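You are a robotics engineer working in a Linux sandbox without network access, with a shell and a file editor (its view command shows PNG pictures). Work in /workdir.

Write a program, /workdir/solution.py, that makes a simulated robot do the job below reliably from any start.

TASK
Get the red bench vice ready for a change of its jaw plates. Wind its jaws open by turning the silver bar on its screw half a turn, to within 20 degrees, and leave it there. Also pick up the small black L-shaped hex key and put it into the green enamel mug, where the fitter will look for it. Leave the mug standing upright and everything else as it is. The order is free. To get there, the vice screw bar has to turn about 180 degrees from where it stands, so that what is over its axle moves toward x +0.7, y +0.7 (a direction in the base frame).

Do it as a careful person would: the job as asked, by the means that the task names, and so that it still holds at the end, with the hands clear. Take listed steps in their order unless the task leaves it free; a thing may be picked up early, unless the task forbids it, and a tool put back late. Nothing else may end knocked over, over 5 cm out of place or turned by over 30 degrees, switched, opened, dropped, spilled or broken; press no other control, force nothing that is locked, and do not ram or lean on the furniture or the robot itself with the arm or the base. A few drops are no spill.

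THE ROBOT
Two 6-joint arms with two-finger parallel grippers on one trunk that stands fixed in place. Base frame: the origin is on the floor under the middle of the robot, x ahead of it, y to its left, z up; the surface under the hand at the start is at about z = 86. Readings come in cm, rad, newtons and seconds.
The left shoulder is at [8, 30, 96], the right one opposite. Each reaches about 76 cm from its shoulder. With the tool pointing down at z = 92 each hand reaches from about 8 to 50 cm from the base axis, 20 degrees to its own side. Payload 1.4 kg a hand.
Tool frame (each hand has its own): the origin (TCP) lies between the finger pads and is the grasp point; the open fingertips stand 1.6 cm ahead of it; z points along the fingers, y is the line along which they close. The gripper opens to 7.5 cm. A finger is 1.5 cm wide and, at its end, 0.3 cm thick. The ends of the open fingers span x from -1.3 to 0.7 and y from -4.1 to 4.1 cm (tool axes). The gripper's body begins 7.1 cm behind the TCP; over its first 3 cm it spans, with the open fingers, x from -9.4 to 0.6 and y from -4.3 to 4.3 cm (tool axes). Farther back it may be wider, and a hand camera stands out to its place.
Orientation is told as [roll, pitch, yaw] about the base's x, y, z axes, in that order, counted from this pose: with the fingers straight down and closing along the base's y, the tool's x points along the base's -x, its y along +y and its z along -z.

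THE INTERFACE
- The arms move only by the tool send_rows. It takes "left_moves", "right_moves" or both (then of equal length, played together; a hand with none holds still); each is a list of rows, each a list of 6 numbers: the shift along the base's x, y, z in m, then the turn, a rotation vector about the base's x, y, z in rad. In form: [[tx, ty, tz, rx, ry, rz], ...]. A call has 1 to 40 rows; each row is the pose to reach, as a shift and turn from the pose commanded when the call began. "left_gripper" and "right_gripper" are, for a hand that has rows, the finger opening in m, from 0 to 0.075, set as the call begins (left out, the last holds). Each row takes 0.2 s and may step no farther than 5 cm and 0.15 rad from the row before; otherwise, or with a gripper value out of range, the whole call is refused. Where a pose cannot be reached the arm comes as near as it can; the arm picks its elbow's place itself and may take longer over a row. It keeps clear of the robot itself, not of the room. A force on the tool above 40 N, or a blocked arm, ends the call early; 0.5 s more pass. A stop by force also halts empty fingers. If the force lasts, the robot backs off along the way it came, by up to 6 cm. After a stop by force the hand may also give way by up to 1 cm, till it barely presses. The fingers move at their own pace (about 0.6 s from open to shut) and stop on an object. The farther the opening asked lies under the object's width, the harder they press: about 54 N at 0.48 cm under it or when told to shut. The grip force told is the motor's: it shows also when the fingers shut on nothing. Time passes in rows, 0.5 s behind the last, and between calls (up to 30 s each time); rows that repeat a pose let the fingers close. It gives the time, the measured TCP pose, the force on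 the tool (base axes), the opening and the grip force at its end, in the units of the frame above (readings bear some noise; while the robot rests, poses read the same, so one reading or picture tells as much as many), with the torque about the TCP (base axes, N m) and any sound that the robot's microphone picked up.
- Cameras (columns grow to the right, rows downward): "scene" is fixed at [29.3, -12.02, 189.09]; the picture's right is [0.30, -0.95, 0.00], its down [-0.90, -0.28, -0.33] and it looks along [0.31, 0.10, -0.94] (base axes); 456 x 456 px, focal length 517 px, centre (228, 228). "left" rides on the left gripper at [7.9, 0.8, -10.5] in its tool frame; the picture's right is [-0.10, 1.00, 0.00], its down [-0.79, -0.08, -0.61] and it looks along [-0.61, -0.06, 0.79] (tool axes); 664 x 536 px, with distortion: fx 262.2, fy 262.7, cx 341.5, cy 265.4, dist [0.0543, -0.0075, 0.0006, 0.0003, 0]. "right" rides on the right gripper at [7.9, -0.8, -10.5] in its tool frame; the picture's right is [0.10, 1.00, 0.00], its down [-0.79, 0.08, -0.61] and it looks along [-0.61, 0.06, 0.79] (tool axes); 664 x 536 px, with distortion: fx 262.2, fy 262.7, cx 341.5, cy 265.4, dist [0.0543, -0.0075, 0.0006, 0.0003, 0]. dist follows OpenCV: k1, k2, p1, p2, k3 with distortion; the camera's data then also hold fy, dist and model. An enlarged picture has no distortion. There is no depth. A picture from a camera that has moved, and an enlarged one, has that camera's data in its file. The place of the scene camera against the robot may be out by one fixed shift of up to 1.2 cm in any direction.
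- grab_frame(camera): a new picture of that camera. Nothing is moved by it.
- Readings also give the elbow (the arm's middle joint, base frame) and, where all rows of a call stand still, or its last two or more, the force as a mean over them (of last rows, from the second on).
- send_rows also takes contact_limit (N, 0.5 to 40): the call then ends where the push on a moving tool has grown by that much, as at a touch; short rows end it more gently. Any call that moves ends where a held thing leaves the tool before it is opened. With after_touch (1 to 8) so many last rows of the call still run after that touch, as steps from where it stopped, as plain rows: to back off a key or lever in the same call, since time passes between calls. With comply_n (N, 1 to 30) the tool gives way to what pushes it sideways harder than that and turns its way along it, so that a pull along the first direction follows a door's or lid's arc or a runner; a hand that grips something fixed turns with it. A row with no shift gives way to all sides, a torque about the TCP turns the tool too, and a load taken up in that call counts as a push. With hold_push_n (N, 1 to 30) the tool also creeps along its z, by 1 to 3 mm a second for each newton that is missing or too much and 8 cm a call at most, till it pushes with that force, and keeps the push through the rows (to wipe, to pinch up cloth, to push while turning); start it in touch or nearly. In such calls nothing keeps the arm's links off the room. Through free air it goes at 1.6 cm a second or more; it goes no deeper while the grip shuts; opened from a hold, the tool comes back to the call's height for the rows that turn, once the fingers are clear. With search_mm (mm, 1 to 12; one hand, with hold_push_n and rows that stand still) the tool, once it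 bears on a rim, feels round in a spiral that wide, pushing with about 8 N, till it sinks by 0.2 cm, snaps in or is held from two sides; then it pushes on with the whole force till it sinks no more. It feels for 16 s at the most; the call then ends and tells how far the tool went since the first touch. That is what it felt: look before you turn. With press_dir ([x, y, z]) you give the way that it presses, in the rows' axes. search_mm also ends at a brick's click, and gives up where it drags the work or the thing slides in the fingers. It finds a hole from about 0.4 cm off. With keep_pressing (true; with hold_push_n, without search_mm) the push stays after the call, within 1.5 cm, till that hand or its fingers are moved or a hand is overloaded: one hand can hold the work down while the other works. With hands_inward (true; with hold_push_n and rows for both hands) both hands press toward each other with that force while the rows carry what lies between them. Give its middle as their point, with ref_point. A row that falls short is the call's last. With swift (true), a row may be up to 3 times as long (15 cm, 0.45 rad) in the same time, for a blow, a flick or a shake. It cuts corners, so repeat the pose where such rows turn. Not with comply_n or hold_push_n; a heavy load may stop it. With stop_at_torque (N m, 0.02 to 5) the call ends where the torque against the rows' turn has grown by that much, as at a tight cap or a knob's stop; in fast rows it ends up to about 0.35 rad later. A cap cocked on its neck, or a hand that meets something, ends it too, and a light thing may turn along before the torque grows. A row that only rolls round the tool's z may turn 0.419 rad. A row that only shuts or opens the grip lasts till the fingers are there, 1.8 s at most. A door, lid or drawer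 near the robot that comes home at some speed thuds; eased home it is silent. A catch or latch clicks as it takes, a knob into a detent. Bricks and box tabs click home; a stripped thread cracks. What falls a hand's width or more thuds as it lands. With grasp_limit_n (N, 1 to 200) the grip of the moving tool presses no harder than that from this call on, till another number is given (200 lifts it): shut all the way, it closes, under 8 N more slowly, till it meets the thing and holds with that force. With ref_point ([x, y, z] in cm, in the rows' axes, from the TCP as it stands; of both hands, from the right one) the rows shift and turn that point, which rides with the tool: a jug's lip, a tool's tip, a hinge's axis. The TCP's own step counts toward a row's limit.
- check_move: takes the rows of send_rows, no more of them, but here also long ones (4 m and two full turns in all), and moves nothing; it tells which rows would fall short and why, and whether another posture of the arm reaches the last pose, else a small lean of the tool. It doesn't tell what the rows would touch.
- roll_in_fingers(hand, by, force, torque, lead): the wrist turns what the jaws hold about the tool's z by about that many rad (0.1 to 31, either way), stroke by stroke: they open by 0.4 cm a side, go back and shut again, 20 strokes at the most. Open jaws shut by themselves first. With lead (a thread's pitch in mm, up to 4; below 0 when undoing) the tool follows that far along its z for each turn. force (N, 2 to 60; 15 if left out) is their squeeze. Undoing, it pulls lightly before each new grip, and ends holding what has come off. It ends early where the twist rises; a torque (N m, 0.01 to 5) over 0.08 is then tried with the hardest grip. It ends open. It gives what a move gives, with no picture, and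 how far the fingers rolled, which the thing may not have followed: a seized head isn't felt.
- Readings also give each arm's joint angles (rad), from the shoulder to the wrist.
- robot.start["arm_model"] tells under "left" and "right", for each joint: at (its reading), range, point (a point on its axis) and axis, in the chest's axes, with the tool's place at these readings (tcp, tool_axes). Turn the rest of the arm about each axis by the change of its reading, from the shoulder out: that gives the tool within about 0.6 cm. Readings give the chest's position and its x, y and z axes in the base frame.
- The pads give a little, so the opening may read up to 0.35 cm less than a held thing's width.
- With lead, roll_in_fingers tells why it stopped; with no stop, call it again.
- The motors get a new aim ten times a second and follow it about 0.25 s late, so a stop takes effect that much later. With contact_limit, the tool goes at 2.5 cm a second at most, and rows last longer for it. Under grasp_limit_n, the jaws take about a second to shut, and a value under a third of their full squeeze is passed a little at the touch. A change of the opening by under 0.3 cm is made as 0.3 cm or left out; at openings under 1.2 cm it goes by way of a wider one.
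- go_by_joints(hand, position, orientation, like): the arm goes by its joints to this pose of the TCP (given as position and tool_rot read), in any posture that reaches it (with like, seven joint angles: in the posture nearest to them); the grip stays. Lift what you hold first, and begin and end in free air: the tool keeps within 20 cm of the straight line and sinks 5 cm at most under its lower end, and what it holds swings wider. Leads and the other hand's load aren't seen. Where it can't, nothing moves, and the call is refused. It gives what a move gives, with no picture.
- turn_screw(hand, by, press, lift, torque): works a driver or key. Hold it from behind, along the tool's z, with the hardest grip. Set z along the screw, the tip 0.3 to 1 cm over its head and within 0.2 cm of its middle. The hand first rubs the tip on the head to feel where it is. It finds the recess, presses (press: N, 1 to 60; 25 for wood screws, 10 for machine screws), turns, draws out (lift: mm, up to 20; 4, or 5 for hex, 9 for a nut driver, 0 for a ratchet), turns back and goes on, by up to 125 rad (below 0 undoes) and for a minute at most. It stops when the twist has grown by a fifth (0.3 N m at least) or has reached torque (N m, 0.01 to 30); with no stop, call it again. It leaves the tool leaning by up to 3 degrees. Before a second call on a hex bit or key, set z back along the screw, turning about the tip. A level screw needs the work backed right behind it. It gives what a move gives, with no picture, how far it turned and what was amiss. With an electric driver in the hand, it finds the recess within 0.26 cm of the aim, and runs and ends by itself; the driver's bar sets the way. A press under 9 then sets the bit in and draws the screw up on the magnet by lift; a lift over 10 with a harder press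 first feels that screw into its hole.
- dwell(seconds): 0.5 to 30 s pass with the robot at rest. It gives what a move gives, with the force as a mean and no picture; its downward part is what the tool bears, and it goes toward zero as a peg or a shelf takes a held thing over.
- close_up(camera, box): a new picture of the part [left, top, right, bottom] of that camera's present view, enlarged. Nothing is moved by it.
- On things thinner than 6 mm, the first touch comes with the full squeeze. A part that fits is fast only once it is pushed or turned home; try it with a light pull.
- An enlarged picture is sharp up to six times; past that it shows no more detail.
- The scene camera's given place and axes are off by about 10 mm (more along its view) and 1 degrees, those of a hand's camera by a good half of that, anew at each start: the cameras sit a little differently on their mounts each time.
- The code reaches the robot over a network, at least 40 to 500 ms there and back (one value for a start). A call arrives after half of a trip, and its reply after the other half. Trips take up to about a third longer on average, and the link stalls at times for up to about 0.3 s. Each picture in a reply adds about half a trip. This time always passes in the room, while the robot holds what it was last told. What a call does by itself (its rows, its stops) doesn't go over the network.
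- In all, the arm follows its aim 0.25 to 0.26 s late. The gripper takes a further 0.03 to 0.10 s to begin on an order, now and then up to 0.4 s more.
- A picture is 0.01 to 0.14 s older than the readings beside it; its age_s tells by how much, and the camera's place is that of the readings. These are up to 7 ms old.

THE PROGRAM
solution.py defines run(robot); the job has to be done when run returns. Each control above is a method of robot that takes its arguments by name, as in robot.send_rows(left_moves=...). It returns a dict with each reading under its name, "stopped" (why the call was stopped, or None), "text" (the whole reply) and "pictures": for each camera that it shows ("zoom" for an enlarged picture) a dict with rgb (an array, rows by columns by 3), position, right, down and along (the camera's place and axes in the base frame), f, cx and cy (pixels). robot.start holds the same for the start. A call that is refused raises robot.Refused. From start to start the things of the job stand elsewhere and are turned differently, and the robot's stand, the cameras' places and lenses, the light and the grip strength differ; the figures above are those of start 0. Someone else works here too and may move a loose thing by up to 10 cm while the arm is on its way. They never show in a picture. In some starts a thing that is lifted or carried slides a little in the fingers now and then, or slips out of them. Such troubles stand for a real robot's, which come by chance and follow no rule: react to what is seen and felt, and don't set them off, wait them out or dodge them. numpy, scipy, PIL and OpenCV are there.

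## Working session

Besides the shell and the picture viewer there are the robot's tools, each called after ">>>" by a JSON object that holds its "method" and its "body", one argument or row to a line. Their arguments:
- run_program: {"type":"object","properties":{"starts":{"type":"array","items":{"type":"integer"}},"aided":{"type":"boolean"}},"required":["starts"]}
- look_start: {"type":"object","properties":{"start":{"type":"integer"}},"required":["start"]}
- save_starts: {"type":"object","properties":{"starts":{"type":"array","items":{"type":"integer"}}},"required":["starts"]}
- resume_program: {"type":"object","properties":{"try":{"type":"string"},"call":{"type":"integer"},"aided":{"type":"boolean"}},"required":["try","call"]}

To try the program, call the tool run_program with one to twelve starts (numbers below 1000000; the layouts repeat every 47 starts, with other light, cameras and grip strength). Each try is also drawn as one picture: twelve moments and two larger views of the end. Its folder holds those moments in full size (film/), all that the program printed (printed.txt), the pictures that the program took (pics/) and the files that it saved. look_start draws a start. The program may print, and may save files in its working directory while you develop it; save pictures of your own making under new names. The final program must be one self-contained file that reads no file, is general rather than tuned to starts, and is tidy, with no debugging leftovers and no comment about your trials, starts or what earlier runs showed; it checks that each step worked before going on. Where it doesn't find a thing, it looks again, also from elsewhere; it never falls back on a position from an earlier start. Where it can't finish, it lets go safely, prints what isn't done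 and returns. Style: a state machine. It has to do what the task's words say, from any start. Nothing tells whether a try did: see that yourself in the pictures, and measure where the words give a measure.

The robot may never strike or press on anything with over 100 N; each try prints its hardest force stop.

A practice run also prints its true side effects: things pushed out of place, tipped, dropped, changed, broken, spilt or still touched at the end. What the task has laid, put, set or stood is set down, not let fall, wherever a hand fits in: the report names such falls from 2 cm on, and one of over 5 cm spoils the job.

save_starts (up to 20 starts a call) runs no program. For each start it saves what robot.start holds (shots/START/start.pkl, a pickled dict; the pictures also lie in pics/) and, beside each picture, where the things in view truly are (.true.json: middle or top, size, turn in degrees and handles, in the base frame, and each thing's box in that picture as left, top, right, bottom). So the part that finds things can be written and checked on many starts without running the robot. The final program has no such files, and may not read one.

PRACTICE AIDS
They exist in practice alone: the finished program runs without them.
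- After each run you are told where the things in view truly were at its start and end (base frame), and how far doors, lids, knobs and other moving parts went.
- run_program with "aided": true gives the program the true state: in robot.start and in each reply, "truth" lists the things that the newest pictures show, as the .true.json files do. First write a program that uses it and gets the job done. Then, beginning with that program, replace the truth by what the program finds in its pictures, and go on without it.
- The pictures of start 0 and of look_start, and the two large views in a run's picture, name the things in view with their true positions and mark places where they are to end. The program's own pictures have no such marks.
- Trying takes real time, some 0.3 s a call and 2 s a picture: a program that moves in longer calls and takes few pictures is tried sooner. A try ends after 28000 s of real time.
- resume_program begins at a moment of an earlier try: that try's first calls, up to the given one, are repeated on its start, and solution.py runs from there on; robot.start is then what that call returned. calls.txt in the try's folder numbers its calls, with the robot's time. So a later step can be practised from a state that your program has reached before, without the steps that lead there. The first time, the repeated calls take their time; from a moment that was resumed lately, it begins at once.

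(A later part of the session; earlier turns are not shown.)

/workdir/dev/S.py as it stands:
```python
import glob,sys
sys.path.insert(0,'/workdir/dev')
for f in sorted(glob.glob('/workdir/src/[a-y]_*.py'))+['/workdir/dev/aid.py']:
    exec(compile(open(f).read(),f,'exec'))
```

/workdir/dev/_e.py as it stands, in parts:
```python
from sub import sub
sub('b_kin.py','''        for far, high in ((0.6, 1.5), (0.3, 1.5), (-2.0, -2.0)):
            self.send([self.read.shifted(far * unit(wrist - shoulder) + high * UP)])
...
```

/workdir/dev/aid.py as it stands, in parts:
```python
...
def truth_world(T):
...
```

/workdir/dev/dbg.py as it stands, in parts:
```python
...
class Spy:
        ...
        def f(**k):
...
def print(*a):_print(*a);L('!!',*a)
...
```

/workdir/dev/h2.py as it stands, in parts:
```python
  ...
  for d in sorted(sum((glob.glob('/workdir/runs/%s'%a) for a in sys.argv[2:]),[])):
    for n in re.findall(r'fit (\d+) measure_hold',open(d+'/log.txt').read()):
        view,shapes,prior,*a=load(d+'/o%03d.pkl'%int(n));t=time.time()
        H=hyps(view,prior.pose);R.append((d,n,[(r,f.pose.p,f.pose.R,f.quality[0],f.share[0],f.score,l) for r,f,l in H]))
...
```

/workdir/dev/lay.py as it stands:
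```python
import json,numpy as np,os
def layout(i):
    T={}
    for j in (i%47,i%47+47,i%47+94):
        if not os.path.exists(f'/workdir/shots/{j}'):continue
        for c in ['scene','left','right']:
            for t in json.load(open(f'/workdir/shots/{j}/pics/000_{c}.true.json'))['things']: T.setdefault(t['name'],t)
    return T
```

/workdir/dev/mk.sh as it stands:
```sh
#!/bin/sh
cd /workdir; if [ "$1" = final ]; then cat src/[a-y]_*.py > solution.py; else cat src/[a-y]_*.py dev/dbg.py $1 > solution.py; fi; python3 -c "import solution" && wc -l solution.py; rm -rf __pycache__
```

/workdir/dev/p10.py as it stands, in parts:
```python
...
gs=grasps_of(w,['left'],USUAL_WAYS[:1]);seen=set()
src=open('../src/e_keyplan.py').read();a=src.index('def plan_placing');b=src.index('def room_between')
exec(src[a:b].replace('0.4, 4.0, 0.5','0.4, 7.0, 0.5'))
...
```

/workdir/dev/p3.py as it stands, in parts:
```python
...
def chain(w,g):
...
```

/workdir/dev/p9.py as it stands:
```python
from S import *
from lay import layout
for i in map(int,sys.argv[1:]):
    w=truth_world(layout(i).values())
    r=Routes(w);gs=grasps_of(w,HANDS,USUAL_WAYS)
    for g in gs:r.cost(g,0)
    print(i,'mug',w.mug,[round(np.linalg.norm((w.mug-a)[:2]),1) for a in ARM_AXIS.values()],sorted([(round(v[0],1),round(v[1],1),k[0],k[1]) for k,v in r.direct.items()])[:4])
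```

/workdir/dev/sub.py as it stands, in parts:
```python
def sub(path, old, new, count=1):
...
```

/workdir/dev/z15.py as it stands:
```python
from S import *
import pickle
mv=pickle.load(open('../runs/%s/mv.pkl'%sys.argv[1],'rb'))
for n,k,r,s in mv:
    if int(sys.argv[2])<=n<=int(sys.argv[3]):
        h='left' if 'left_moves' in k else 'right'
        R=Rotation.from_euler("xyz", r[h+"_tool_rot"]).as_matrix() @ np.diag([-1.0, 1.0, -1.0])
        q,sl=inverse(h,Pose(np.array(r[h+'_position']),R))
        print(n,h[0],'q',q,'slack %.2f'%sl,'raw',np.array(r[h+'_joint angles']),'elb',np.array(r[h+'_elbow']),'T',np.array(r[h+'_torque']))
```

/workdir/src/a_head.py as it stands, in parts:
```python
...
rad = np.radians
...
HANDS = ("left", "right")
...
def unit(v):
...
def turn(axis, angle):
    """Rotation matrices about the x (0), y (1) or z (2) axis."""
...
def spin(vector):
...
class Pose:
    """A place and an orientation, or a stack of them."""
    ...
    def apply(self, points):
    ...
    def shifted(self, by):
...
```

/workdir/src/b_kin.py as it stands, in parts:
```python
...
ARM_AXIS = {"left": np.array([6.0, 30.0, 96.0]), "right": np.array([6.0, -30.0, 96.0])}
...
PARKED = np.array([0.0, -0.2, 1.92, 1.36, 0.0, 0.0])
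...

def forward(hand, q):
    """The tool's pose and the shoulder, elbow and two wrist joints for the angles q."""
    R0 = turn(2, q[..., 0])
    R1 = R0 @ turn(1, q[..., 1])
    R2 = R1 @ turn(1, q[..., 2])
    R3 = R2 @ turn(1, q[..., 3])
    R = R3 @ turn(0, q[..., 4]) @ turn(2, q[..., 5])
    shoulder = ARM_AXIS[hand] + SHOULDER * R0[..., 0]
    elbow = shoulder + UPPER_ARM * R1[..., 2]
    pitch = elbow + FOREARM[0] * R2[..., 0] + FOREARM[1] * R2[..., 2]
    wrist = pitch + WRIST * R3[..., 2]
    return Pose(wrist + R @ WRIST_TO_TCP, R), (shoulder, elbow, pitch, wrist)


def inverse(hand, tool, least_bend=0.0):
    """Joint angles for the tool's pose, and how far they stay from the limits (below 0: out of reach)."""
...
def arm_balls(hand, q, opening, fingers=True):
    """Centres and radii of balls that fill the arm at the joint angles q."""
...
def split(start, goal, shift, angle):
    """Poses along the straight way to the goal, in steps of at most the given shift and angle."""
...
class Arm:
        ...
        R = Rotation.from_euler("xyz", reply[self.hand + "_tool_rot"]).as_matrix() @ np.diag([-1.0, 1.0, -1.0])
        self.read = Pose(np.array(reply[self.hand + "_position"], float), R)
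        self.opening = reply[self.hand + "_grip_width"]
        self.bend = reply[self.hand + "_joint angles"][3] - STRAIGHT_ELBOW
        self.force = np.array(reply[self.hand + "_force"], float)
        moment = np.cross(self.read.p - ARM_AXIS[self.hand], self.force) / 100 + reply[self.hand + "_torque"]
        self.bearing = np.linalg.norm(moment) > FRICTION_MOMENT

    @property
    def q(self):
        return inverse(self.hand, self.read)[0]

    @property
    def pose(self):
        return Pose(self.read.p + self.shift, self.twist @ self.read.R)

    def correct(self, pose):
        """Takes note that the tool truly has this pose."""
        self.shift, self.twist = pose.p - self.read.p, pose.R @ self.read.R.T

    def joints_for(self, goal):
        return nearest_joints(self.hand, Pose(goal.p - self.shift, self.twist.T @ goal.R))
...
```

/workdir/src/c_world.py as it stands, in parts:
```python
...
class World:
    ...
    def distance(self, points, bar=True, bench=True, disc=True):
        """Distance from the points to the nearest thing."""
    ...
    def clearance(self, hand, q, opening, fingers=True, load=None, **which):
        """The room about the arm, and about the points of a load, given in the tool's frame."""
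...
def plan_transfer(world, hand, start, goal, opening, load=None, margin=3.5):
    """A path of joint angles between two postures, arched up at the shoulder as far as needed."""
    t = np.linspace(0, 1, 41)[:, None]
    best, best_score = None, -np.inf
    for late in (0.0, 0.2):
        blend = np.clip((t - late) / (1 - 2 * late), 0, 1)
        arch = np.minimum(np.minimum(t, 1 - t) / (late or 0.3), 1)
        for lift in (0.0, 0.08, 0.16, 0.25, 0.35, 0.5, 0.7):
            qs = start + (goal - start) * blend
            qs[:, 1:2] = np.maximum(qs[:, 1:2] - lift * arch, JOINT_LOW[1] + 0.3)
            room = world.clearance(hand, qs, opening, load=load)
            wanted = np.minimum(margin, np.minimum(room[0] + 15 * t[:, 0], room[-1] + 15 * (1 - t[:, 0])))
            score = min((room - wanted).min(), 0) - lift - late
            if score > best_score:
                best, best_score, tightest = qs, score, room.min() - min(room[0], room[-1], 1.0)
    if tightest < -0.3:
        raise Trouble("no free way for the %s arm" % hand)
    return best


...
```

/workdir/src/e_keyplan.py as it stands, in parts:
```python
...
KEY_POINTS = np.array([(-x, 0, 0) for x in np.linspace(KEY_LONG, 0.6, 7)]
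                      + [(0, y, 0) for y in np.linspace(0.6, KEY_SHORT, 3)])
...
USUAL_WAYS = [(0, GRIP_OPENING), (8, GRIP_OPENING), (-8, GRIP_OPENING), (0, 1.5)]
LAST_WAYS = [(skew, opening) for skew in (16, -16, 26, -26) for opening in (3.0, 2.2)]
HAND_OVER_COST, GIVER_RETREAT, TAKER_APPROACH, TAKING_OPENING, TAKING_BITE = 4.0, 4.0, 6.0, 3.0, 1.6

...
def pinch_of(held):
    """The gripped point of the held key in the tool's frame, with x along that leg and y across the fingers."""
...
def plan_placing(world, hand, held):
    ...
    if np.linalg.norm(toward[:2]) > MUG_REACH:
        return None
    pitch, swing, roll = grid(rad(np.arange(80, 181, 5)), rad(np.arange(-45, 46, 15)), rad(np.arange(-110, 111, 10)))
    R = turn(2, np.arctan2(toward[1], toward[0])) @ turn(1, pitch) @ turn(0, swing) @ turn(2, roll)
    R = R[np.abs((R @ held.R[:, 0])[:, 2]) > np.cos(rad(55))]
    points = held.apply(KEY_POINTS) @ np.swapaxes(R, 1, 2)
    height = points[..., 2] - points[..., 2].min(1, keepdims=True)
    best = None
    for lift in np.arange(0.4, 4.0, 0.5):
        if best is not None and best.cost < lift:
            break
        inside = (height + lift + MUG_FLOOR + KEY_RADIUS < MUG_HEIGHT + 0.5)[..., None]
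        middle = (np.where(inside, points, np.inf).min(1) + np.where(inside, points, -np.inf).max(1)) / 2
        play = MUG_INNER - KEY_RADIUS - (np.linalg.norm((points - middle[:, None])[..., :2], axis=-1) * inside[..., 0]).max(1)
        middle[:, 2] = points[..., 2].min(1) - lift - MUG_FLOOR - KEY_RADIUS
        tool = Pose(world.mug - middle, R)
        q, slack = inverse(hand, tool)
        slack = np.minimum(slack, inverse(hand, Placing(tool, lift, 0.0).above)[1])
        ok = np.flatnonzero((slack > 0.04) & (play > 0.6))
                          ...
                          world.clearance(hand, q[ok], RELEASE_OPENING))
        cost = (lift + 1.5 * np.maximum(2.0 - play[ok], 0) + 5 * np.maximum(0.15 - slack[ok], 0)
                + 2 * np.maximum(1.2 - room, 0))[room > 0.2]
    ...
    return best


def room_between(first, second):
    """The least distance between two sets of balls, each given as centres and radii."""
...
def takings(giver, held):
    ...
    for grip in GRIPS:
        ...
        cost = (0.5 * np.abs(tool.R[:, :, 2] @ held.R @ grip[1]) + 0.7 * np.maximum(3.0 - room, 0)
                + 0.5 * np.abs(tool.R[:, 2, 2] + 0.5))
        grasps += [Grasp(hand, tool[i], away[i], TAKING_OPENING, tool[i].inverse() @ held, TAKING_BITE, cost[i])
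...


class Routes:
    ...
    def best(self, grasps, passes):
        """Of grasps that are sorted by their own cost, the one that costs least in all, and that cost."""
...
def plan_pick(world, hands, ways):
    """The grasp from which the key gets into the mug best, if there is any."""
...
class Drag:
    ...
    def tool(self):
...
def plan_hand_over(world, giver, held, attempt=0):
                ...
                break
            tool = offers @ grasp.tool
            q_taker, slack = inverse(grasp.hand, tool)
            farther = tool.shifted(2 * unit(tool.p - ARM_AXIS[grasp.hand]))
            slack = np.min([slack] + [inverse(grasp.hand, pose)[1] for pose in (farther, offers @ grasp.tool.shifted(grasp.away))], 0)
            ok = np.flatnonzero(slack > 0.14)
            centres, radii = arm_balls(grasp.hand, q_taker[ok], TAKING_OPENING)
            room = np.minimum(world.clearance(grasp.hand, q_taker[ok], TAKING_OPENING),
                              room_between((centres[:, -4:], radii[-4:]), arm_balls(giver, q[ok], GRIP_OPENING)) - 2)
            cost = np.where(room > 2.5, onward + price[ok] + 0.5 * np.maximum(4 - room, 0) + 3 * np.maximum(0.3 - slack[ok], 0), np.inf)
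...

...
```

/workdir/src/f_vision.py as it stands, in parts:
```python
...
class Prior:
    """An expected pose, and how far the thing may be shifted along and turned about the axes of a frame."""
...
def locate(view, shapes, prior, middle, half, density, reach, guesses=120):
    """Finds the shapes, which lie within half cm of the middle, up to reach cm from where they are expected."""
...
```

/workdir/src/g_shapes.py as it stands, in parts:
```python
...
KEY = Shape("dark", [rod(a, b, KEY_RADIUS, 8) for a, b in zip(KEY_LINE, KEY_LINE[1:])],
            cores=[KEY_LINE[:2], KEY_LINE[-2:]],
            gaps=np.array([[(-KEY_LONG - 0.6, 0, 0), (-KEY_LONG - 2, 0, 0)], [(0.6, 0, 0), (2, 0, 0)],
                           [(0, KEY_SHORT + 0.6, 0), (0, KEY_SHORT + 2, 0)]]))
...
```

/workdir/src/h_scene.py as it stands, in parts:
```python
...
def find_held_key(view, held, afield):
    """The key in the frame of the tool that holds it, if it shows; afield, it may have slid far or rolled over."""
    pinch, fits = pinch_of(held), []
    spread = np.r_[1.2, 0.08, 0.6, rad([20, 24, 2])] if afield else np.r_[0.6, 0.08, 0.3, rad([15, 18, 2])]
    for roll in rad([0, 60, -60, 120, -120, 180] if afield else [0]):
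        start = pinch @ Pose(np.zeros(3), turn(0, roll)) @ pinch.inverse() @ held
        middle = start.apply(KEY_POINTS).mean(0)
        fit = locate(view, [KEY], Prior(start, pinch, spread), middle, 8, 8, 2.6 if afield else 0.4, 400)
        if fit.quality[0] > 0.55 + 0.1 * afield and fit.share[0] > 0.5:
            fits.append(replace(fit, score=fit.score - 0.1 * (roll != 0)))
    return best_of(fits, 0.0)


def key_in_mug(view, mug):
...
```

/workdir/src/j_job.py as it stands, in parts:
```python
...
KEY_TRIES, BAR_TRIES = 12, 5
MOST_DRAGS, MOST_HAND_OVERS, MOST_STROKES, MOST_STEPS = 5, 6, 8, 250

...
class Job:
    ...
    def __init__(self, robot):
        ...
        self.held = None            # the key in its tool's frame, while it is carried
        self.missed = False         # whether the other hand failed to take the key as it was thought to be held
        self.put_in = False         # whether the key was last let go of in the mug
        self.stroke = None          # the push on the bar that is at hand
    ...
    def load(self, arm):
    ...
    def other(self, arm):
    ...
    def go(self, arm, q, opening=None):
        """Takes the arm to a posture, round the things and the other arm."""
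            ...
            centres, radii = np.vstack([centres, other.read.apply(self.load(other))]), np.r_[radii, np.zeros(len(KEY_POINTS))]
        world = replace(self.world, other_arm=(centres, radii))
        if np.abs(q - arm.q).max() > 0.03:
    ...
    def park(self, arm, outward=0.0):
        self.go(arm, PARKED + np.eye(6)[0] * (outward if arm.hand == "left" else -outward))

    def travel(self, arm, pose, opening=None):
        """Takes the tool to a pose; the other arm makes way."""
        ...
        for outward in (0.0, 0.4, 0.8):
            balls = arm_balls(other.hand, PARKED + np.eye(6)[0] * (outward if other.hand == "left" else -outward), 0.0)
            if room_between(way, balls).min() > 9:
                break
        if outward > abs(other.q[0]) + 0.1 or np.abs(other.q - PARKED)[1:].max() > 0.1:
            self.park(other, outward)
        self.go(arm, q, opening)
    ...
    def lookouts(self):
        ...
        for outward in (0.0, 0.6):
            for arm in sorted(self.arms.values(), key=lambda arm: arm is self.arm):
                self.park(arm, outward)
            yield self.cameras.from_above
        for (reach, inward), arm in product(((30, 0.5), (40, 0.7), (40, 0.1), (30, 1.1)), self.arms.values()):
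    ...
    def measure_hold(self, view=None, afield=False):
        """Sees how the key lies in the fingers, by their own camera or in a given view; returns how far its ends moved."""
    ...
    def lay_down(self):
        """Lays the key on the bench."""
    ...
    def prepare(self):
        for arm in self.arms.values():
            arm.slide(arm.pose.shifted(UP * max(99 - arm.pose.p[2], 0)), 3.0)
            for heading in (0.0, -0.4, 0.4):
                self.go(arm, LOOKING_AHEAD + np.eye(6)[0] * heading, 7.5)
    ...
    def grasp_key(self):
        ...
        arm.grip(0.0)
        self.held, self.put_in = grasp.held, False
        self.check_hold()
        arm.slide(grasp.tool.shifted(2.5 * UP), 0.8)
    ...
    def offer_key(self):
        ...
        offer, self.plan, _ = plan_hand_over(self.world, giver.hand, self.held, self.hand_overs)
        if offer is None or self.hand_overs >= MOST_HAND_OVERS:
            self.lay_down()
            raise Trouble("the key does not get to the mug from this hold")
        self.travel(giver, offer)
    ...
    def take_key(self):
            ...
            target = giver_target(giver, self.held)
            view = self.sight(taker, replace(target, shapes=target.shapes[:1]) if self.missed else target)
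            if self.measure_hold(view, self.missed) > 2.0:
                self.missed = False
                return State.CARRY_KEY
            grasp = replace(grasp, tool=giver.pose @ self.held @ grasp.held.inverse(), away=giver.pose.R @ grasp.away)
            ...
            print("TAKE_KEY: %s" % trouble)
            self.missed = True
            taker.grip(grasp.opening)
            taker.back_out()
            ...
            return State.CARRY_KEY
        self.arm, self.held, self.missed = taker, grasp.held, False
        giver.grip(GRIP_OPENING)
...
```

```bash
cd /workdir/dev && cat > z17.py <<'E'
from S import *
import pickle
mv=pickle.load(open('../runs/036_start121/mv.pkl','rb'))
r=[m for m in mv if m[0]==85][0][2];k=[m for m in mv if m[0]==86][0][1]
B={}
def P(r,h): return Pose(np.array(r[h+'_position']),Rotation.from_euler("xyz", r[h+"_tool_rot"]).as_matrix() @ np.diag([-1.0, 1.0, -1.0]))
pr=P(r,'right');qr=inverse('right',pr)[0];B['right']=arm_balls('right',qr,.3);print(qr,pr.R)
pl=P(r,'left')
w=load('../runs/036_start121/world084.pkl')
for row in k['left_moves']:
    g=Pose(pl.p+100*np.array(row[:3]),spin(row[3:])@pl.R)
    q,_=inverse('left',g);B['left']=arm_balls('left',q,3)
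    D=np.linalg.norm(B['left'][0][:,None]-B['right'][0][None],axis=-1)-B['left'][1][:,None]-B['right'][1]
    i,j=np.unravel_index(D.argmin(),D.shape);d=w.distance(B['left'][0])-B['left'][1]
    print(g.p,q,i,j,D[i,j].round(1),B['left'][0][i],B['right'][0][j],'world',d.argmin(),d.min().round(1),B['left'][0][d.argmin()])
print(g.R,w.vice.p)
E
python3 z17.py; python3 z15.py 036_start121 82 88
```

```text
[ 0.09  0.99  0.94  0.47 -1.13  1.7 ] [[-0.54  0.82  0.21]
 [ 0.38  0.02  0.92]
 [ 0.75  0.58 -0.32]]
[ 49.56   6.06 114.21] [-0.38 -0.01  1.91 -0.23  0.45  0.36] 18 16 18.6 [ 49.24   3.83 114.04] [ 52.7  -16.04 110.19] world 16 6.2 [ 43.72  18.19 106.77]
[ 50.57   4.   112.45] [-0.41  0.07  1.91 -0.33  0.48  0.39] 18 16 16.2 [ 50.14   1.79 112.25] [ 52.7  -16.04 110.19] world 16 5.1 [ 45.6   16.47 104.93]
[ 51.33   1.96 110.54] [-0.43  0.15  1.91 -0.43  0.51  0.41] 18 16 14.0 [ 50.79  -0.22 110.32] [ 52.7  -16.04 110.19] world 16 3.1 [ 47.25  14.71 102.95]
[ 51.83  -0.02 108.49] [-0.45  0.23  1.91 -0.53  0.53  0.43] 18 16 12.1 [ 51.19  -2.17 108.25] [ 52.7  -16.04 110.19] world 16 1.1 [ 48.66  12.95 100.85]
[ 52.07  -1.94 106.34] [-0.48  0.31  1.91 -0.63  0.56  0.45] 27 19 10.2 [ 54.26  -2.34 106.6 ] [60.57 -7.34 99.78] world 16 -0.8 [49.82 11.21 98.66]
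[[ 0.36  0.79  0.51]
 [ 0.23  0.45 -0.86]
 [-0.91  0.42 -0.02]] [41.31 19.14 90.6 ]
82 r q [ 0.09  0.99  0.94  0.47 -1.13  1.7 ] slack 0.36 raw [0.09 0.99 0.   0.94 0.47 0.45 1.7 ] elb [ 30.02 -27.91 110.51] T [-0.07 -0.12 -0.06]
85 l q [-0.36 -0.1   1.91 -0.14  0.42  0.34] slack 1.11 raw [ 0.36 -0.1   0.    1.9  -0.13  1.15 -0.34] elb [  5.5   30.19 122.31] T [0.02 0.13 0.06]
86 l q [-0.44  0.2   1.9  -0.49  0.53  0.43] slack 1.01 raw [ 0.44  0.2   0.    1.9  -0.5   1.04 -0.43] elb [ 12.6   26.9  121.89] T [-0.01 -0.05  0.02]
87 l q [-0.44  0.2   1.9  -0.49  0.53  0.43] slack 1.01 raw [ 0.44  0.2   0.    1.9  -0.5   1.04 -0.43] elb [ 12.6   26.9  121.89] T [ 0.   -0.06 -0.02]
88 l q [-0.02 -0.23  1.93  1.26  0.04  0.02] slack 0.27 raw [ 0.02 -0.23  0.    1.93  1.26  1.53 -0.02] elb [  1.99  30.09 121.69] T [-0.05 -0.02 -0.06]
```

```bash
cd /workdir/dev && cat > z18.py <<'E'
from S import *
import re,os
for d in sorted(glob.glob('../runs/%s'%sys.argv[1])):
    out=[]
    for l in open(d+'/log.txt'):
        m=re.match(r'\s+fit (\d+) find_held_key.*prior 0.6',l)
        if not m: continue
        n=int(m.group(1))
        if len(out)>int(sys.argv[2]):break
        view,shapes,prior,*a=load(d+'/o%03d.pkl'%n)
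        w=locate(view,shapes,prior,*a)
        t=locate(view,shapes,replace(prior,spread=np.r_[.4,.08,.2,rad([7,4,2])]),*a[:4],40)
        mv=lambda f:np.linalg.norm(f.pose.apply(KEY_POINTS)-prior.pose.apply(KEY_POINTS),axis=1).max()
        out.append('%d:[%.2f q%.2f h%.2f m%.1f|%.2f q%.2f h%.2f m%.1f]'%(n,t.score,t.quality[0],t.share[0],mv(t),w.score,w.quality[0],w.share[0],mv(w)) if mv(w)>.8 else '%d:ok'%n)
    print(d[8:],' '.join(out),flush=True)
E
(timeout 550 python3 z18.py '026_*' 9 > /tmp/a.txt & timeout 550 python3 z18.py '036_*' 9 > /tmp/b.txt; wait); cat /tmp/a.txt /tmp/b.txt
```

```text
026_start100 31:ok 32:ok 34:ok 38:[0.59 q0.77 h0.73 m1.0|0.62 q0.78 h0.73 m1.1] 40:[0.70 q0.81 h0.77 m0.8|0.70 q0.81 h0.75 m0.8] 42:[0.17 q0.22 h0.70 m1.4|0.68 q0.80 h0.75 m3.0] 44:ok
026_start102 26:ok 28:[0.15 q0.32 h0.24 m0.5|0.17 q0.36 h0.25 m0.8] 29:[0.09 q0.23 h0.19 m0.6|0.14 q0.22 h0.41 m1.7]
026_start104 10:[0.16 q0.41 h0.18 m0.4|0.25 q0.43 h0.35 m2.6] 12:[0.14 q0.58 h0.06 m0.1|0.17 q0.31 h0.30 m2.3] 13:ok
026_start105 19:ok 21:ok 23:ok
026_start106 12:ok 14:ok 15:ok
026_start107 12:ok 14:ok 15:ok
026_start108 24:ok 26:ok 27:ok
026_start109 12:ok 14:[0.19 q0.47 h0.16 m0.2|0.19 q0.33 h0.37 m1.1] 15:ok
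026_start110 12:ok 14:ok 16:ok
026_start111 25:[0.68 q0.80 h0.73 m0.4|0.74 q0.82 h0.85 m2.0] 27:[0.69 q0.78 h0.79 m0.6|0.68 q0.76 h0.81 m1.0] 29:[0.60 q0.70 h0.75 m0.2|0.60 q0.68 h0.80 m1.2] 31:ok
026_start112 13:ok 15:ok 17:ok
026_start113 12:ok 14:ok 16:ok
036_start114 12:ok 14:ok 16:ok
036_start115 12:[0.75 q0.86 h0.78 m0.6|0.77 q0.88 h0.78 m1.4] 14:[0.81 q0.90 h0.80 m0.3|0.84 q0.94 h0.82 m0.9] 15:ok
036_start116 12:ok 14:ok 15:ok
036_start117 41:ok 43:ok 45:ok
036_start118 12:ok 14:ok 15:ok
036_start119 12:ok 14:[0.26 q0.43 h0.40 m1.0|0.29 q0.44 h0.44 m1.0] 15:[0.24 q0.41 h0.36 m0.8|0.26 q0.50 h0.29 m0.8]
036_start120 
036_start121 23:ok 25:ok 26:ok 28:ok 32:[0.49 q0.77 h0.49 m0.7|0.38 q0.65 h0.41 m1.5] 33:[0.46 q0.68 h0.50 m0.6|0.51 q0.76 h0.50 m2.3] 34:[0.45 q0.70 h0.44 m0.5|0.50 q0.72 h0.51 m2.6] 35:[0.38 q0.57 h0.50 m0.5|0.43 q0.68 h0.53 m4.5] 36:[0.41 q0.56 h0.55 m0.3|0.49 q0.74 h0.52 m5.1] 37:ok
036_start122 12:[0.09 q0.31 h0.10 m0.9|0.16 q0.35 h0.20 m1.0] 14:ok 15:ok
036_start123 12:[0.47 q0.63 h0.71 m1.1|0.55 q0.67 h0.76 m1.3] 14:[0.60 q0.71 h0.74 m1.0|0.61 q0.71 h0.75 m1.5] 16:ok
036_start124 17:ok 19:ok 21:ok
036_start125 12:ok 14:ok 15:ok
```

```bash
cd /workdir/dev && cat > z19.py <<'E'
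from S import *
import re,os
out=[]
for d in sorted(glob.glob('../runs/0[23]*')):
    if not os.path.exists(d+'/log.txt'):continue
    L=open(d+'/log.txt').read().split('\n');prev=None;st=None
    for l in L:
        if l[:1].isalpha():st=l.split()
        m=re.match(r'\s+arm (\w) .*scene \[(.*?)\]',l)
        if m:
            s=np.array(m.group(2).split(),float)
            if st[0]=='CARRY_KEY' and prev is not None and np.abs(s-prev).max()>0:
                try:w=load(d+'/world%03d.pkl'%int(st[3]))
                except Exception: break
                u=unit((w.mug-ARM_AXIS['left' if m.group(1)=='l' else 'right'])*(1,1,0))
                out.append(round((s-prev)@u,1));break
            prev=s
print(sorted(out))
E
python3 z19.py; timeout 500 python3 p9.py 5 6 18 26 27 41
```

```text
[np.float64(-1.6), np.float64(-1.5), np.float64(-1.4), np.float64(-1.4), np.float64(-1.3), np.float64(-0.9), np.float64(-0.7), np.float64(-0.6), np.float64(-0.5), np.float64(-0.4), np.float64(-0.4), np.float64(-0.4), np.float64(-0.4), np.float64(-0.4), np.float64(-0.3), np.float64(-0.3), np.float64(-0.3), np.float64(-0.2), np.float64(-0.2), np.float64(-0.2), np.float64(-0.2), np.float64(-0.2), np.float64(-0.2), np.float64(-0.2), np.float64(0.2), np.float64(0.2), np.float64(0.2), np.float64(0.3), np.float64(0.3), np.float64(0.3), np.float64(0.5), np.float64(0.5), np.float64(0.5), np.float64(0.6), np.float64(0.7), np.float64(1.1), np.float64(1.3), np.float64(1.4), np.float64(1.8)]
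5 mug [81.5 32.4 86. ] [np.float64(75.5), np.float64(97.9)] [(inf, inf, 'right', np.float64(-9.0)), (inf, inf, 'right', np.float64(-9.0)), (inf, inf, 'right', np.float64(-9.0)), (inf, inf, 'right', np.float64(-7.0))]
6 mug [79.2  7.3 86. ] [np.float64(76.6), np.float64(82.2)] [(np.float64(4.4), np.float64(4.0), 'left', np.float64(-9.0)), (inf, inf, 'left', np.float64(-9.0)), (inf, inf, 'left', np.float64(-9.0)), (inf, inf, 'left', np.float64(-9.0))]
18 mug [77.8 -3.5 86. ] [np.float64(79.2), np.float64(76.5)] [(np.float64(3.2), inf, 'right', np.float64(-9.0)), (np.float64(3.3), inf, 'right', np.float64(-9.0)), (np.float64(3.8), inf, 'right', np.float64(-9.0)), (np.float64(3.8), inf, 'right', np.float64(-9.0))]
26 mug [66.  26.2 86. ] [np.float64(60.1), np.float64(82.2)] [(inf, inf, 'right', np.float64(-9.0)), (inf, inf, 'right', np.float64(-9.0)), (inf, inf, 'right', np.float64(-9.0)), (inf, inf, 'right', np.float64(-7.0))]
27 mug [80.1  8.5 86. ] [np.float64(77.2), np.float64(83.5)] [(np.float64(4.2), inf, 'left', np.float64(-9.0)), (np.float64(4.2), inf, 'left', np.float64(-9.0)), (inf, inf, 'left', np.float64(-9.0)), (inf, inf, 'left', np.float64(-9.0))]
41 mug [78.8 -5.9 86. ] [np.float64(81.2), np.float64(76.7)] [(np.float64(3.3), inf, 'right', np.float64(-9.0)), (np.float64(3.9), inf, 'right', np.float64(-9.0)), (np.float64(5.3), inf, 'right', np.float64(-7.0)), (np.float64(5.5), np.float64(5.7), 'right', np.float64(-9.0))]
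```

```bash
cd /workdir && tail -22 runs/036_start121/log.txt | cut -c1-170; tail -6 runs/036_start121/moves.txt | cut -c1-150; cd dev; python3 z15.py 036_start121 470 600 | tail -5; cat sub.py
```

```text
   bar 175 exp 0 got -0.0 true None
   arm r shift [ 0.    0.   -0.41] twist [-4.   0.6 -0.1] scene [-0.22  0.39  0.  ] w 0.00 cpu 1
PUSH_BAR t1215 call 466
   fit 176 sight q [0.71 0.53 0.7 ] sh [1. 1. 1.] s 0.68 d [-0.16 -0.03 -0.15] [ 0.3 -0.6 -0.1] prior 1.0
   fit 177 sight q [0.82 0.44 0.59] sh [0.76 1.   0.67] s 0.59 d [ 0.   -0.27  0.62] [-0.3  0.2  1.2] prior 1.0
   arm r shift [ 0.17  0.31 -0.88] twist [-4.   1.1 -1.1] scene [-0.22  0.39  0.  ] w 0.00 cpu 2
WATCH_BAR t1244 call 480
   fit 178 sight q [0.67 0.3 ] sh [1. 1.] s 0.58 d [-0.31  0.2   0.61] [ 0.  -0.9 -0.6] prior 1.0
   bar 179 exp 38 got 75.0 true None
   arm r shift [ 0.    0.   -1.49] twist [-4.1  2.  -0.5] scene [-0.68  0.29  0.  ] w 0.00 cpu 1
PUSH_BAR t1250 call 483
   fit 180 sight q [0.68 0.35 0.69] sh [1.   1.   0.98] s 0.63 d [ 0.17  0.02 -0.13] [ 0.  -0.3 -0.1] prior 1.0
   fit 181 sight q [0.88 0.55 0.62] sh [0.78 1.   0.6 ] s 0.63 d [-0.18  0.2  -0.12] [0.1 2.4 0.4] prior 1.0
   arm r shift [ 0.   -0.22 -1.23] twist [-4.1 -0.1 -0.8] scene [-0.68  0.29  0.  ] w 0.00 cpu 2
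WATCH_BAR t1278 call 497
   fit 182 sight q [0.51 0.6 ] sh [1. 1.] s 0.52 d [ 1.03 -0.07  0.45] [ 0.3  1.8 -0.3] prior 1.0
   bar 183 exp 126 got 174.1 true None
   arm r shift [ 0.    0.   -1.71] twist [-4.4 -1.9 -0.6] scene [0.33 0.45 0.  ] w 0.00 cpu 1
FINISH t1287 call 500
!! The arms are not parked: no free way for the left arm.
!! Not done: the hex key is not in the mug.
   arm r shift [ 0.    0.   -1.71] twist [-4.4 -1.9 -0.6] scene [0.33 0.45 0.  ] w 0.00 cpu 0
493 t1271 r rows 9 last [-0.03  3.18 -2.57] pos [40.36 24.92 96.21] F [ -2.1 -10.5   1.6] w 0.00 
494 t1274 r rows 8 last [-0.01  0.98 -2.96] pos [40.35 26.27 93.69] F [-1.3 -8.   2.5] w 0.00 
495 t1275 r rows 3 last [-0.07 -0.18 -0.77] pos [40.34 26.28 93.54] F [ 0.4 -0.7  2.5] w 0.00 
496 t1276 r rows 2 last [ 0.36 -0.13  4.22] pos [40.31 26.21 94.51] F [ 2.5  9.7 -2.1] w 0.00 
497 t1278 r rows 6 last [-6.13 -0.24  1.28] pos [34.36 26.17 95.86] F [ 1.7  6.3 -1.3] w 0.00 
498 t1285 r rows 30 last [ 3.98 -1.76  7.02] pos [ 37.84  24.57 104.04] F [-4.3 -8.7 -2.3] w 0.00 
494 r q [ 1.24  1.04  1.09 -0.14  1.2   1.44] slack 0.33 raw [ 1.24  1.04  0.    1.09 -0.14  2.77  1.45] elb [ 14.21  -6.61 109.29] T [-0.09  0.07  0.02]
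495 r q [ 1.24  1.04  1.1  -0.15  1.2   1.45] slack 0.34 raw [ 1.24  1.04  0.    1.1  -0.15  2.77  1.45] elb [ 14.21  -6.61 109.29] T [ 0.05 -0.06 -0.04]
496 r q [ 1.23  1.01  1.1  -0.1   1.17  1.43] slack 0.37 raw [ 1.23  1.01  0.    1.1  -0.09  2.74  1.43] elb [ 14.1   -7.01 110.  ] T [-0.02 -0.01 -0.04]
497 r q [1.33 0.92 1.16 0.09 1.24 1.6 ] slack 0.29 raw [1.33 0.92 0.   1.16 0.09 2.81 1.6 ] elb [ 11.4   -7.69 112.01] T [ 0.02 -0.02  0.03]
498 r q [1.2  0.68 1.23 0.15 0.88 1.47] slack 0.59 raw [1.2  0.68 0.   1.23 0.15 2.45 1.47] elb [ 12.71 -12.69 116.62] T [ 0.13 -0.04 -0.05]
def sub(path, old, new, count=1):
    path='/workdir/src/'+path
    s=open(path).read()
    assert s.count(old)>=1,(path,old)
    open(path,'w').write(s.replace(old,new,count))
```

```bash
cd /workdir/dev && cat > /tmp/e.py <<'E'
from sub import sub
sub('j_job.py','''    def travel(self, arm, pose, opening=None):''','''    def park_both(self, outward=0.0):
        for arm in sorted(self.arms.values(), key=lambda arm: (arm.folded, arm is self.arm)):
            self.park(arm, outward)

    def travel(self, arm, pose, opening=None):''')
sub('j_job.py','''        self.go(arm, PARKED + np.eye(6)[0] * (outward if arm.hand == "left" else -outward))
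''','''        self.go(arm, parked(arm.hand, outward))
''')
sub('j_job.py','''            balls = arm_balls(other.hand, PARKED + np.eye(6)[0] * (outward if other.hand == "left" else -outward), 0.0)
            if room_between(way, balls).min() > 9:
                break
        if outward > abs(other.q[0]) + 0.1 or np.abs(other.q - PARKED)[1:].max() > 0.1:
''','''            if room_between(way, arm_balls(other.hand, parked(other.hand, outward), 0.0)).min() > 9:
                break
        if outward > abs(other.q[0]) + 0.1 or not other.folded:
''')
sub('j_job.py','''            for arm in sorted(self.arms.values(), key=lambda arm: arm is self.arm):
                self.park(arm, outward)
''','''            self.park_both(outward)
''')
sub('j_job.py','''            for arm in self.arms.values():
                self.park(arm)
        except''','''            self.park_both()
        except''')
sub('b_kin.py','''def forward(hand, q):''','''def parked(hand, outward):
    """The parked posture, swung outward by so much."""
    return np.r_[outward if hand == "left" else -outward, PARKED[1:]]


def forward(hand, q):''')
sub('b_kin.py','''    @property
    def pose(self):''','''    @property
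    def folded(self):
        return np.abs(self.q - PARKED)[1:].max() < 0.1

    @property
    def pose(self):''')
sub('c_world.py','''room.min() - min(room[0], room[-1], 1.0)
''','''room.min() - min(room[0], max(room[-1], 0.0), 1.0)
''')
sub('e_keyplan.py','''    for lift in np.arange(0.4, 4.0, 0.5):
        if best is not None and best.cost < lift:
            break
''','''    for lift, nearer in product(np.arange(0.4, 4.0, 0.5), (0.0, 0.6, 1.2)):
        if best is not None and best.cost < lift + nearer:
            continue
''')
sub('e_keyplan.py','''.max(1)) / 2
        play =''','''.max(1)) / 2
        middle[:, :2] += nearer * unit(toward[:2])
        play =''')
sub('e_keyplan.py','''cost = (lift + 1.5 * np.maximum(2.0 - play[ok], 0)''','''cost = (lift + nearer + 1.5 * np.maximum(2.0 - play[ok], 0)''')
sub('e_keyplan.py','''                + 0.5 * np.abs(tool.R[:, 2, 2] + 0.5))''','''                + 0.5 * np.abs(tool.R[:, 2, 2] + 0.5) + 0.8 * np.abs(tool.R[:, 1, 1]))''')
sub('e_keyplan.py','''            tool = offers @ grasp.tool
            q_taker, slack = inverse(grasp.hand, tool)
            farther = tool.shifted(2 * unit(tool.p - ARM_AXIS[grasp.hand]))
            slack = np.min([slack] + [inverse(grasp.hand, pose)[1] for pose in (farther, offers @ grasp.tool.shifted(grasp.away))], 0)
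            ok = np.flatnonzero(slack > 0.14)
            centres, radii = arm_balls(grasp.hand, q_taker[ok], TAKING_OPENING)
            room = np.minimum(world.clearance(grasp.hand, q_taker[ok], TAKING_OPENING),
''','''            tool = offers @ grasp.tool
            shifts = np.array([0 * tool.p, offers.R @ grasp.away, 2 * unit(tool.p - ARM_AXIS[grasp.hand])])
            q_taker, slack = inverse(grasp.hand, tool.shifted(shifts))
            slack = slack.min(0)
            ok = np.flatnonzero(slack > 0.14)
            centres, radii = arm_balls(grasp.hand, q_taker[0, ok], TAKING_OPENING)
            room = np.minimum(world.clearance(grasp.hand, q_taker[:2, ok], TAKING_OPENING).min(0) - 1,
''')
sub('h_scene.py','''    pinch, fits = pinch_of(held), []
    spread = np.r_[1.2, 0.08, 0.6, rad([20, 24, 2])] if afield else np.r_[0.6, 0.08, 0.3, rad([15, 18, 2])]
    for roll in rad([0, 60, -60, 120, -120, 180] if afield else [0]):
        start = pinch @ Pose(np.zeros(3), turn(0, roll)) @ pinch.inverse() @ held
        middle = start.apply(KEY_POINTS).mean(0)
        fit = locate(view, [KEY], Prior(start, pinch, spread), middle, 8, 8, 2.6 if afield else 0.4, 400)
        if fit.quality[0] > 0.55 + 0.1 * afield and fit.share[0] > 0.5:
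            fits.append(replace(fit, score=fit.score - 0.1 * (roll != 0)))
''','''    pinch, fits = pinch_of(held), []
    # Each guess: the roll about the gripped leg, the spread, the reach of the search, and the doubt about it.
    guesses = [(0, np.r_[0.4, 0.08, 0.2, rad([8, 5, 2])], 0.4, 0.0), (0, np.r_[0.6, 0.08, 0.3, rad([15, 18, 2])], 0.4, 0.06)]
    if afield:
        guesses += [(roll, np.r_[1.2, 0.08, 0.6, rad([20, 24, 2])], 2.6, 0.15) for roll in range(0, 360, 60)]
    for roll, spread, reach, doubt in guesses:
        start = pinch @ Pose(np.zeros(3), turn(0, rad(roll))) @ pinch.inverse() @ held
        fit = locate(view, [KEY], Prior(start, pinch, spread), start.apply(KEY_POINTS).mean(0), 8, 8, reach, 400)
        if fit.quality[0] > 0.55 + doubt and fit.share[0] > 0.6:
            fits.append(replace(fit, score=fit.score - doubt))
''')
sub('j_job.py','''        self.missed = False         # whether the other hand failed to take the key as it was thought to be held
''','''        self.misses = 0             # how often in a row the other hand failed to take the key
''')
sub('j_job.py','''        if offer is None or self.hand_overs >= MOST_HAND_OVERS:
            self.lay_down()
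''','''        if offer is None or self.misses >= MOST_MISSES or self.hand_overs >= MOST_HAND_OVERS:
            self.key_tries += 2 if self.hand_overs < MOST_HAND_OVERS else KEY_TRIES
            self.lay_down()
''')
sub('j_job.py','''if self.missed else target)
            if self.measure_hold(view, self.missed) > 2.0:
                self.missed = False
                return''','''if self.misses else target)
            if self.measure_hold(view, self.misses > 0) > 2.0:
                return''')
sub('j_job.py','''            self.missed = True
''','''            self.misses += 1
''')
sub('j_job.py','''self.arm, self.held, self.missed = taker, grasp.held, False''','''self.arm, self.held, self.misses = taker, grasp.held, 0''')
sub('j_job.py','''        self.held, self.put_in = grasp.held, False
''','''        self.held, self.put_in, self.misses = grasp.held, False, 0
''')
sub('j_job.py','''MOST_DRAGS, MOST_HAND_OVERS, MOST_STROKES, MOST_STEPS = 5, 6, 8, 250''','''MOST_DRAGS, MOST_HAND_OVERS, MOST_MISSES, MOST_STROKES, MOST_STEPS = 5, 12, 2, 8, 250''')
E
python3 /tmp/e.py 2>&1 || (cp /tmp/e.py ./e_tmp.py && python3 e_tmp.py; rm e_tmp.py); (timeout 500 python3 p9.py 6 18 > /tmp/a.txt & timeout 500 python3 p9.py 27 41 > /tmp/b.txt; wait); cat /tmp/a.txt /tmp/b.txt | sed 's/np.float64//g'
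```

```text
Traceback (most recent call last):
  File "/tmp/e.py", line 1, in <module>
    from sub import sub
ModuleNotFoundError: No module named 'sub'
6 mug [79.2  7.3 86. ] [(76.6), (82.2)] [((4.4), (4.0), 'left', (-9.0)), (inf, (7.9), 'left', (-9.0)), (inf, inf, 'left', (-9.0)), (inf, inf, 'left', (-9.0))]
18 mug [77.8 -3.5 86. ] [(79.2), (76.5)] [((3.2), (4.8), 'right', (-9.0)), ((3.3), (4.9), 'right', (-9.0)), ((3.8), (4.9), 'right', (-9.0)), ((3.8), (4.9), 'right', (-9.0))]
27 mug [80.1  8.5 86. ] [(77.2), (83.5)] [((4.2), (5.0), 'left', (-9.0)), ((4.2), (5.5), 'left', (-9.0)), ((4.2), (6.0), 'left', (-9.0)), ((4.3), (5.5), 'left', (-9.0))]
41 mug [78.8 -5.9 86. ] [(81.2), (76.7)] [((3.3), (4.9), 'right', (-9.0)), ((3.9), (5.0), 'right', (-9.0)), ((4.3), inf, 'right', (-7.0)), ((4.4), inf, 'right', (-9.0))]
```

```bash
cd /workdir/dev && python3 - <<'E'
from sub import sub
sub('j_job.py','other_arm=(centres, radii))','other_arm=(centres + other.shift - arm.shift, radii))')
sub('e_keyplan.py','TAKING_BITE = 4.0, 4.0, 6.0, 3.0, 1.6','TAKING_BITE = 4.0, 4.0, 7.5, 3.0, 1.6')
E
cat > p10.py <<'E'
from p3 import *
for i in map(int,sys.argv[1:]):
    w=truth_world(layout(i).values());t=time.time()
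    g=plan_pick(w,HANDS,USUAL_WAYS)
    for d in (2,3):
        w2=replace(w,mug=w.mug+d*unit((w.mug-ARM_AXIS[g.hand])*(1,1,0)))
        print(i,d,chain(w2,g),'%.0fs'%(time.time()-t),flush=True)
E
(timeout 550 python3 p3.py 5 26 > /tmp/a.txt & timeout 550 python3 p10.py 27 18 > /tmp/b.txt; wait); cat /tmp/a.txt; echo; cat /tmp/b.txt
```

```text
5 r x-9 c1.3 > [47. 24. 98.] d5 l x-0 c1.1 l0.4 c0.8 38s | 26 r x-9 c1.6 > [43. 15. 95.] d3 l x-0 c1.0 l0.4 c0.4 47s | 
27 2 l x-9 c0.5 > [ 58. -17. 100.] d10 r x-3 c0.5 > [ 57. -20.  95.] d9 l x-9 c0.6 l2.4 c3.0 61s
27 3 l x-9 c0.5 > [ 58. -17. 100.] d10 r x-3 c0.5 > [ 57. -20.  95.] d9 l x-9 c0.6 l3.9 c4.2 99s
18 2 r x-9 c0.5 > [ 53. -15. 102.] d5 l x-0 c1.0 l3.9 c5.0 21s
18 3 r x-9 c0.5 > [ 56. -14.  93.] d8 l x0 c1.2 > [55. -6. 96.] d7 r x-8 c0.4 l1.4 c1.9 70s
```

```bash
cd /workdir && dev/mk.sh && cat dev/p8.py dev/moved.py dev/lay.py
```

```text
2078 solution.py
from S import *
from moved import moved_worlds
from p3 import chain
import time
k=int(sys.argv[1])
for i,w in moved_worlds(3,range(k,47,2)):
    s='';t=time.time()
    for _ in range(4):
        if grasps_of(w,HANDS,USUAL_WAYS):break
        d=plan_drag(w,HANDS)
        if d is None:s+=' NODRAG skew%d'%len(grasps_of(w,HANDS,LAST_WAYS));break
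        k0=w.key;w=replace(w,key=d.path[-1]@d.path[0].inverse()@w.key)
        s+=' drag %s %.0fcm %.0fdeg c%.1f'%(d.hand[0],np.linalg.norm(d.path.p[-1]-d.path.p[0]),np.degrees(wrap(w.key.yaw-k0.yaw)),d.cost)
    if s:print(i,w.vice.local(w.key.apply(KEY_MIDDLE[None])[0])[:2].round(),s,len(grasps_of(w,HANDS,USUAL_WAYS)),'%.0fs'%(time.time()-t),flush=True)
from S import *
from lay import layout
def moved_worlds(n,layouts=range(47),seed=0):
    for i in layouts:
        T=layout(i);w0=truth_world(T.values());rng=np.random.default_rng(i+100*seed)
        if w0.mug is None or w0.key is None or w0.disc is None: continue
        if 'hardened punch' in T: w0.clutter=[(on_bench(T['hardened punch']['centre']),np.array([1.8,1.8,6.]))]
        if 'shop rag' in T: w0.clutter.append((on_bench(T['shop rag']['centre'],0,w0.vice.yaw),np.array([7.,7,1.8])))
        k=0;w0.key=Pose(w0.key.p,turn(2,w0.key.yaw)@turn(0,0 if w0.key.R[2,2]>0 else np.pi))
        while k<n:
            a=rng.uniform(0,7);mid=w0.key.p+w0.key.R@KEY_MIDDLE
            to=np.r_[mid[:2]+rng.uniform(5,10)*np.array([np.cos(a),np.sin(a)]),BENCH_Z+KEY_RADIUS]
            key=Pose(to,turn(2,rad(rng.uniform(-20,20))))@w0.key.shifted(-mid);P=key.apply(KEY_POINTS)
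            if w0.vice.local(P)[:,0].min()<BENCH_EDGE+.5 or w0.distance(P+.5*UP,bench=False,disc=False).min()<.6 or np.linalg.norm((P-w0.disc)[:,:2],axis=1).min()<3.3:continue
            k+=1;yield i,replace(w0,key=key)
import json,numpy as np,os
def layout(i):
    T={}
    for j in (i%47,i%47+47,i%47+94):
        if not os.path.exists(f'/workdir/shots/{j}'):continue
        for c in ['scene','left','right']:
            for t in json.load(open(f'/workdir/shots/{j}/pics/000_{c}.true.json'))['things']: T.setdefault(t['name'],t)
    return T
```

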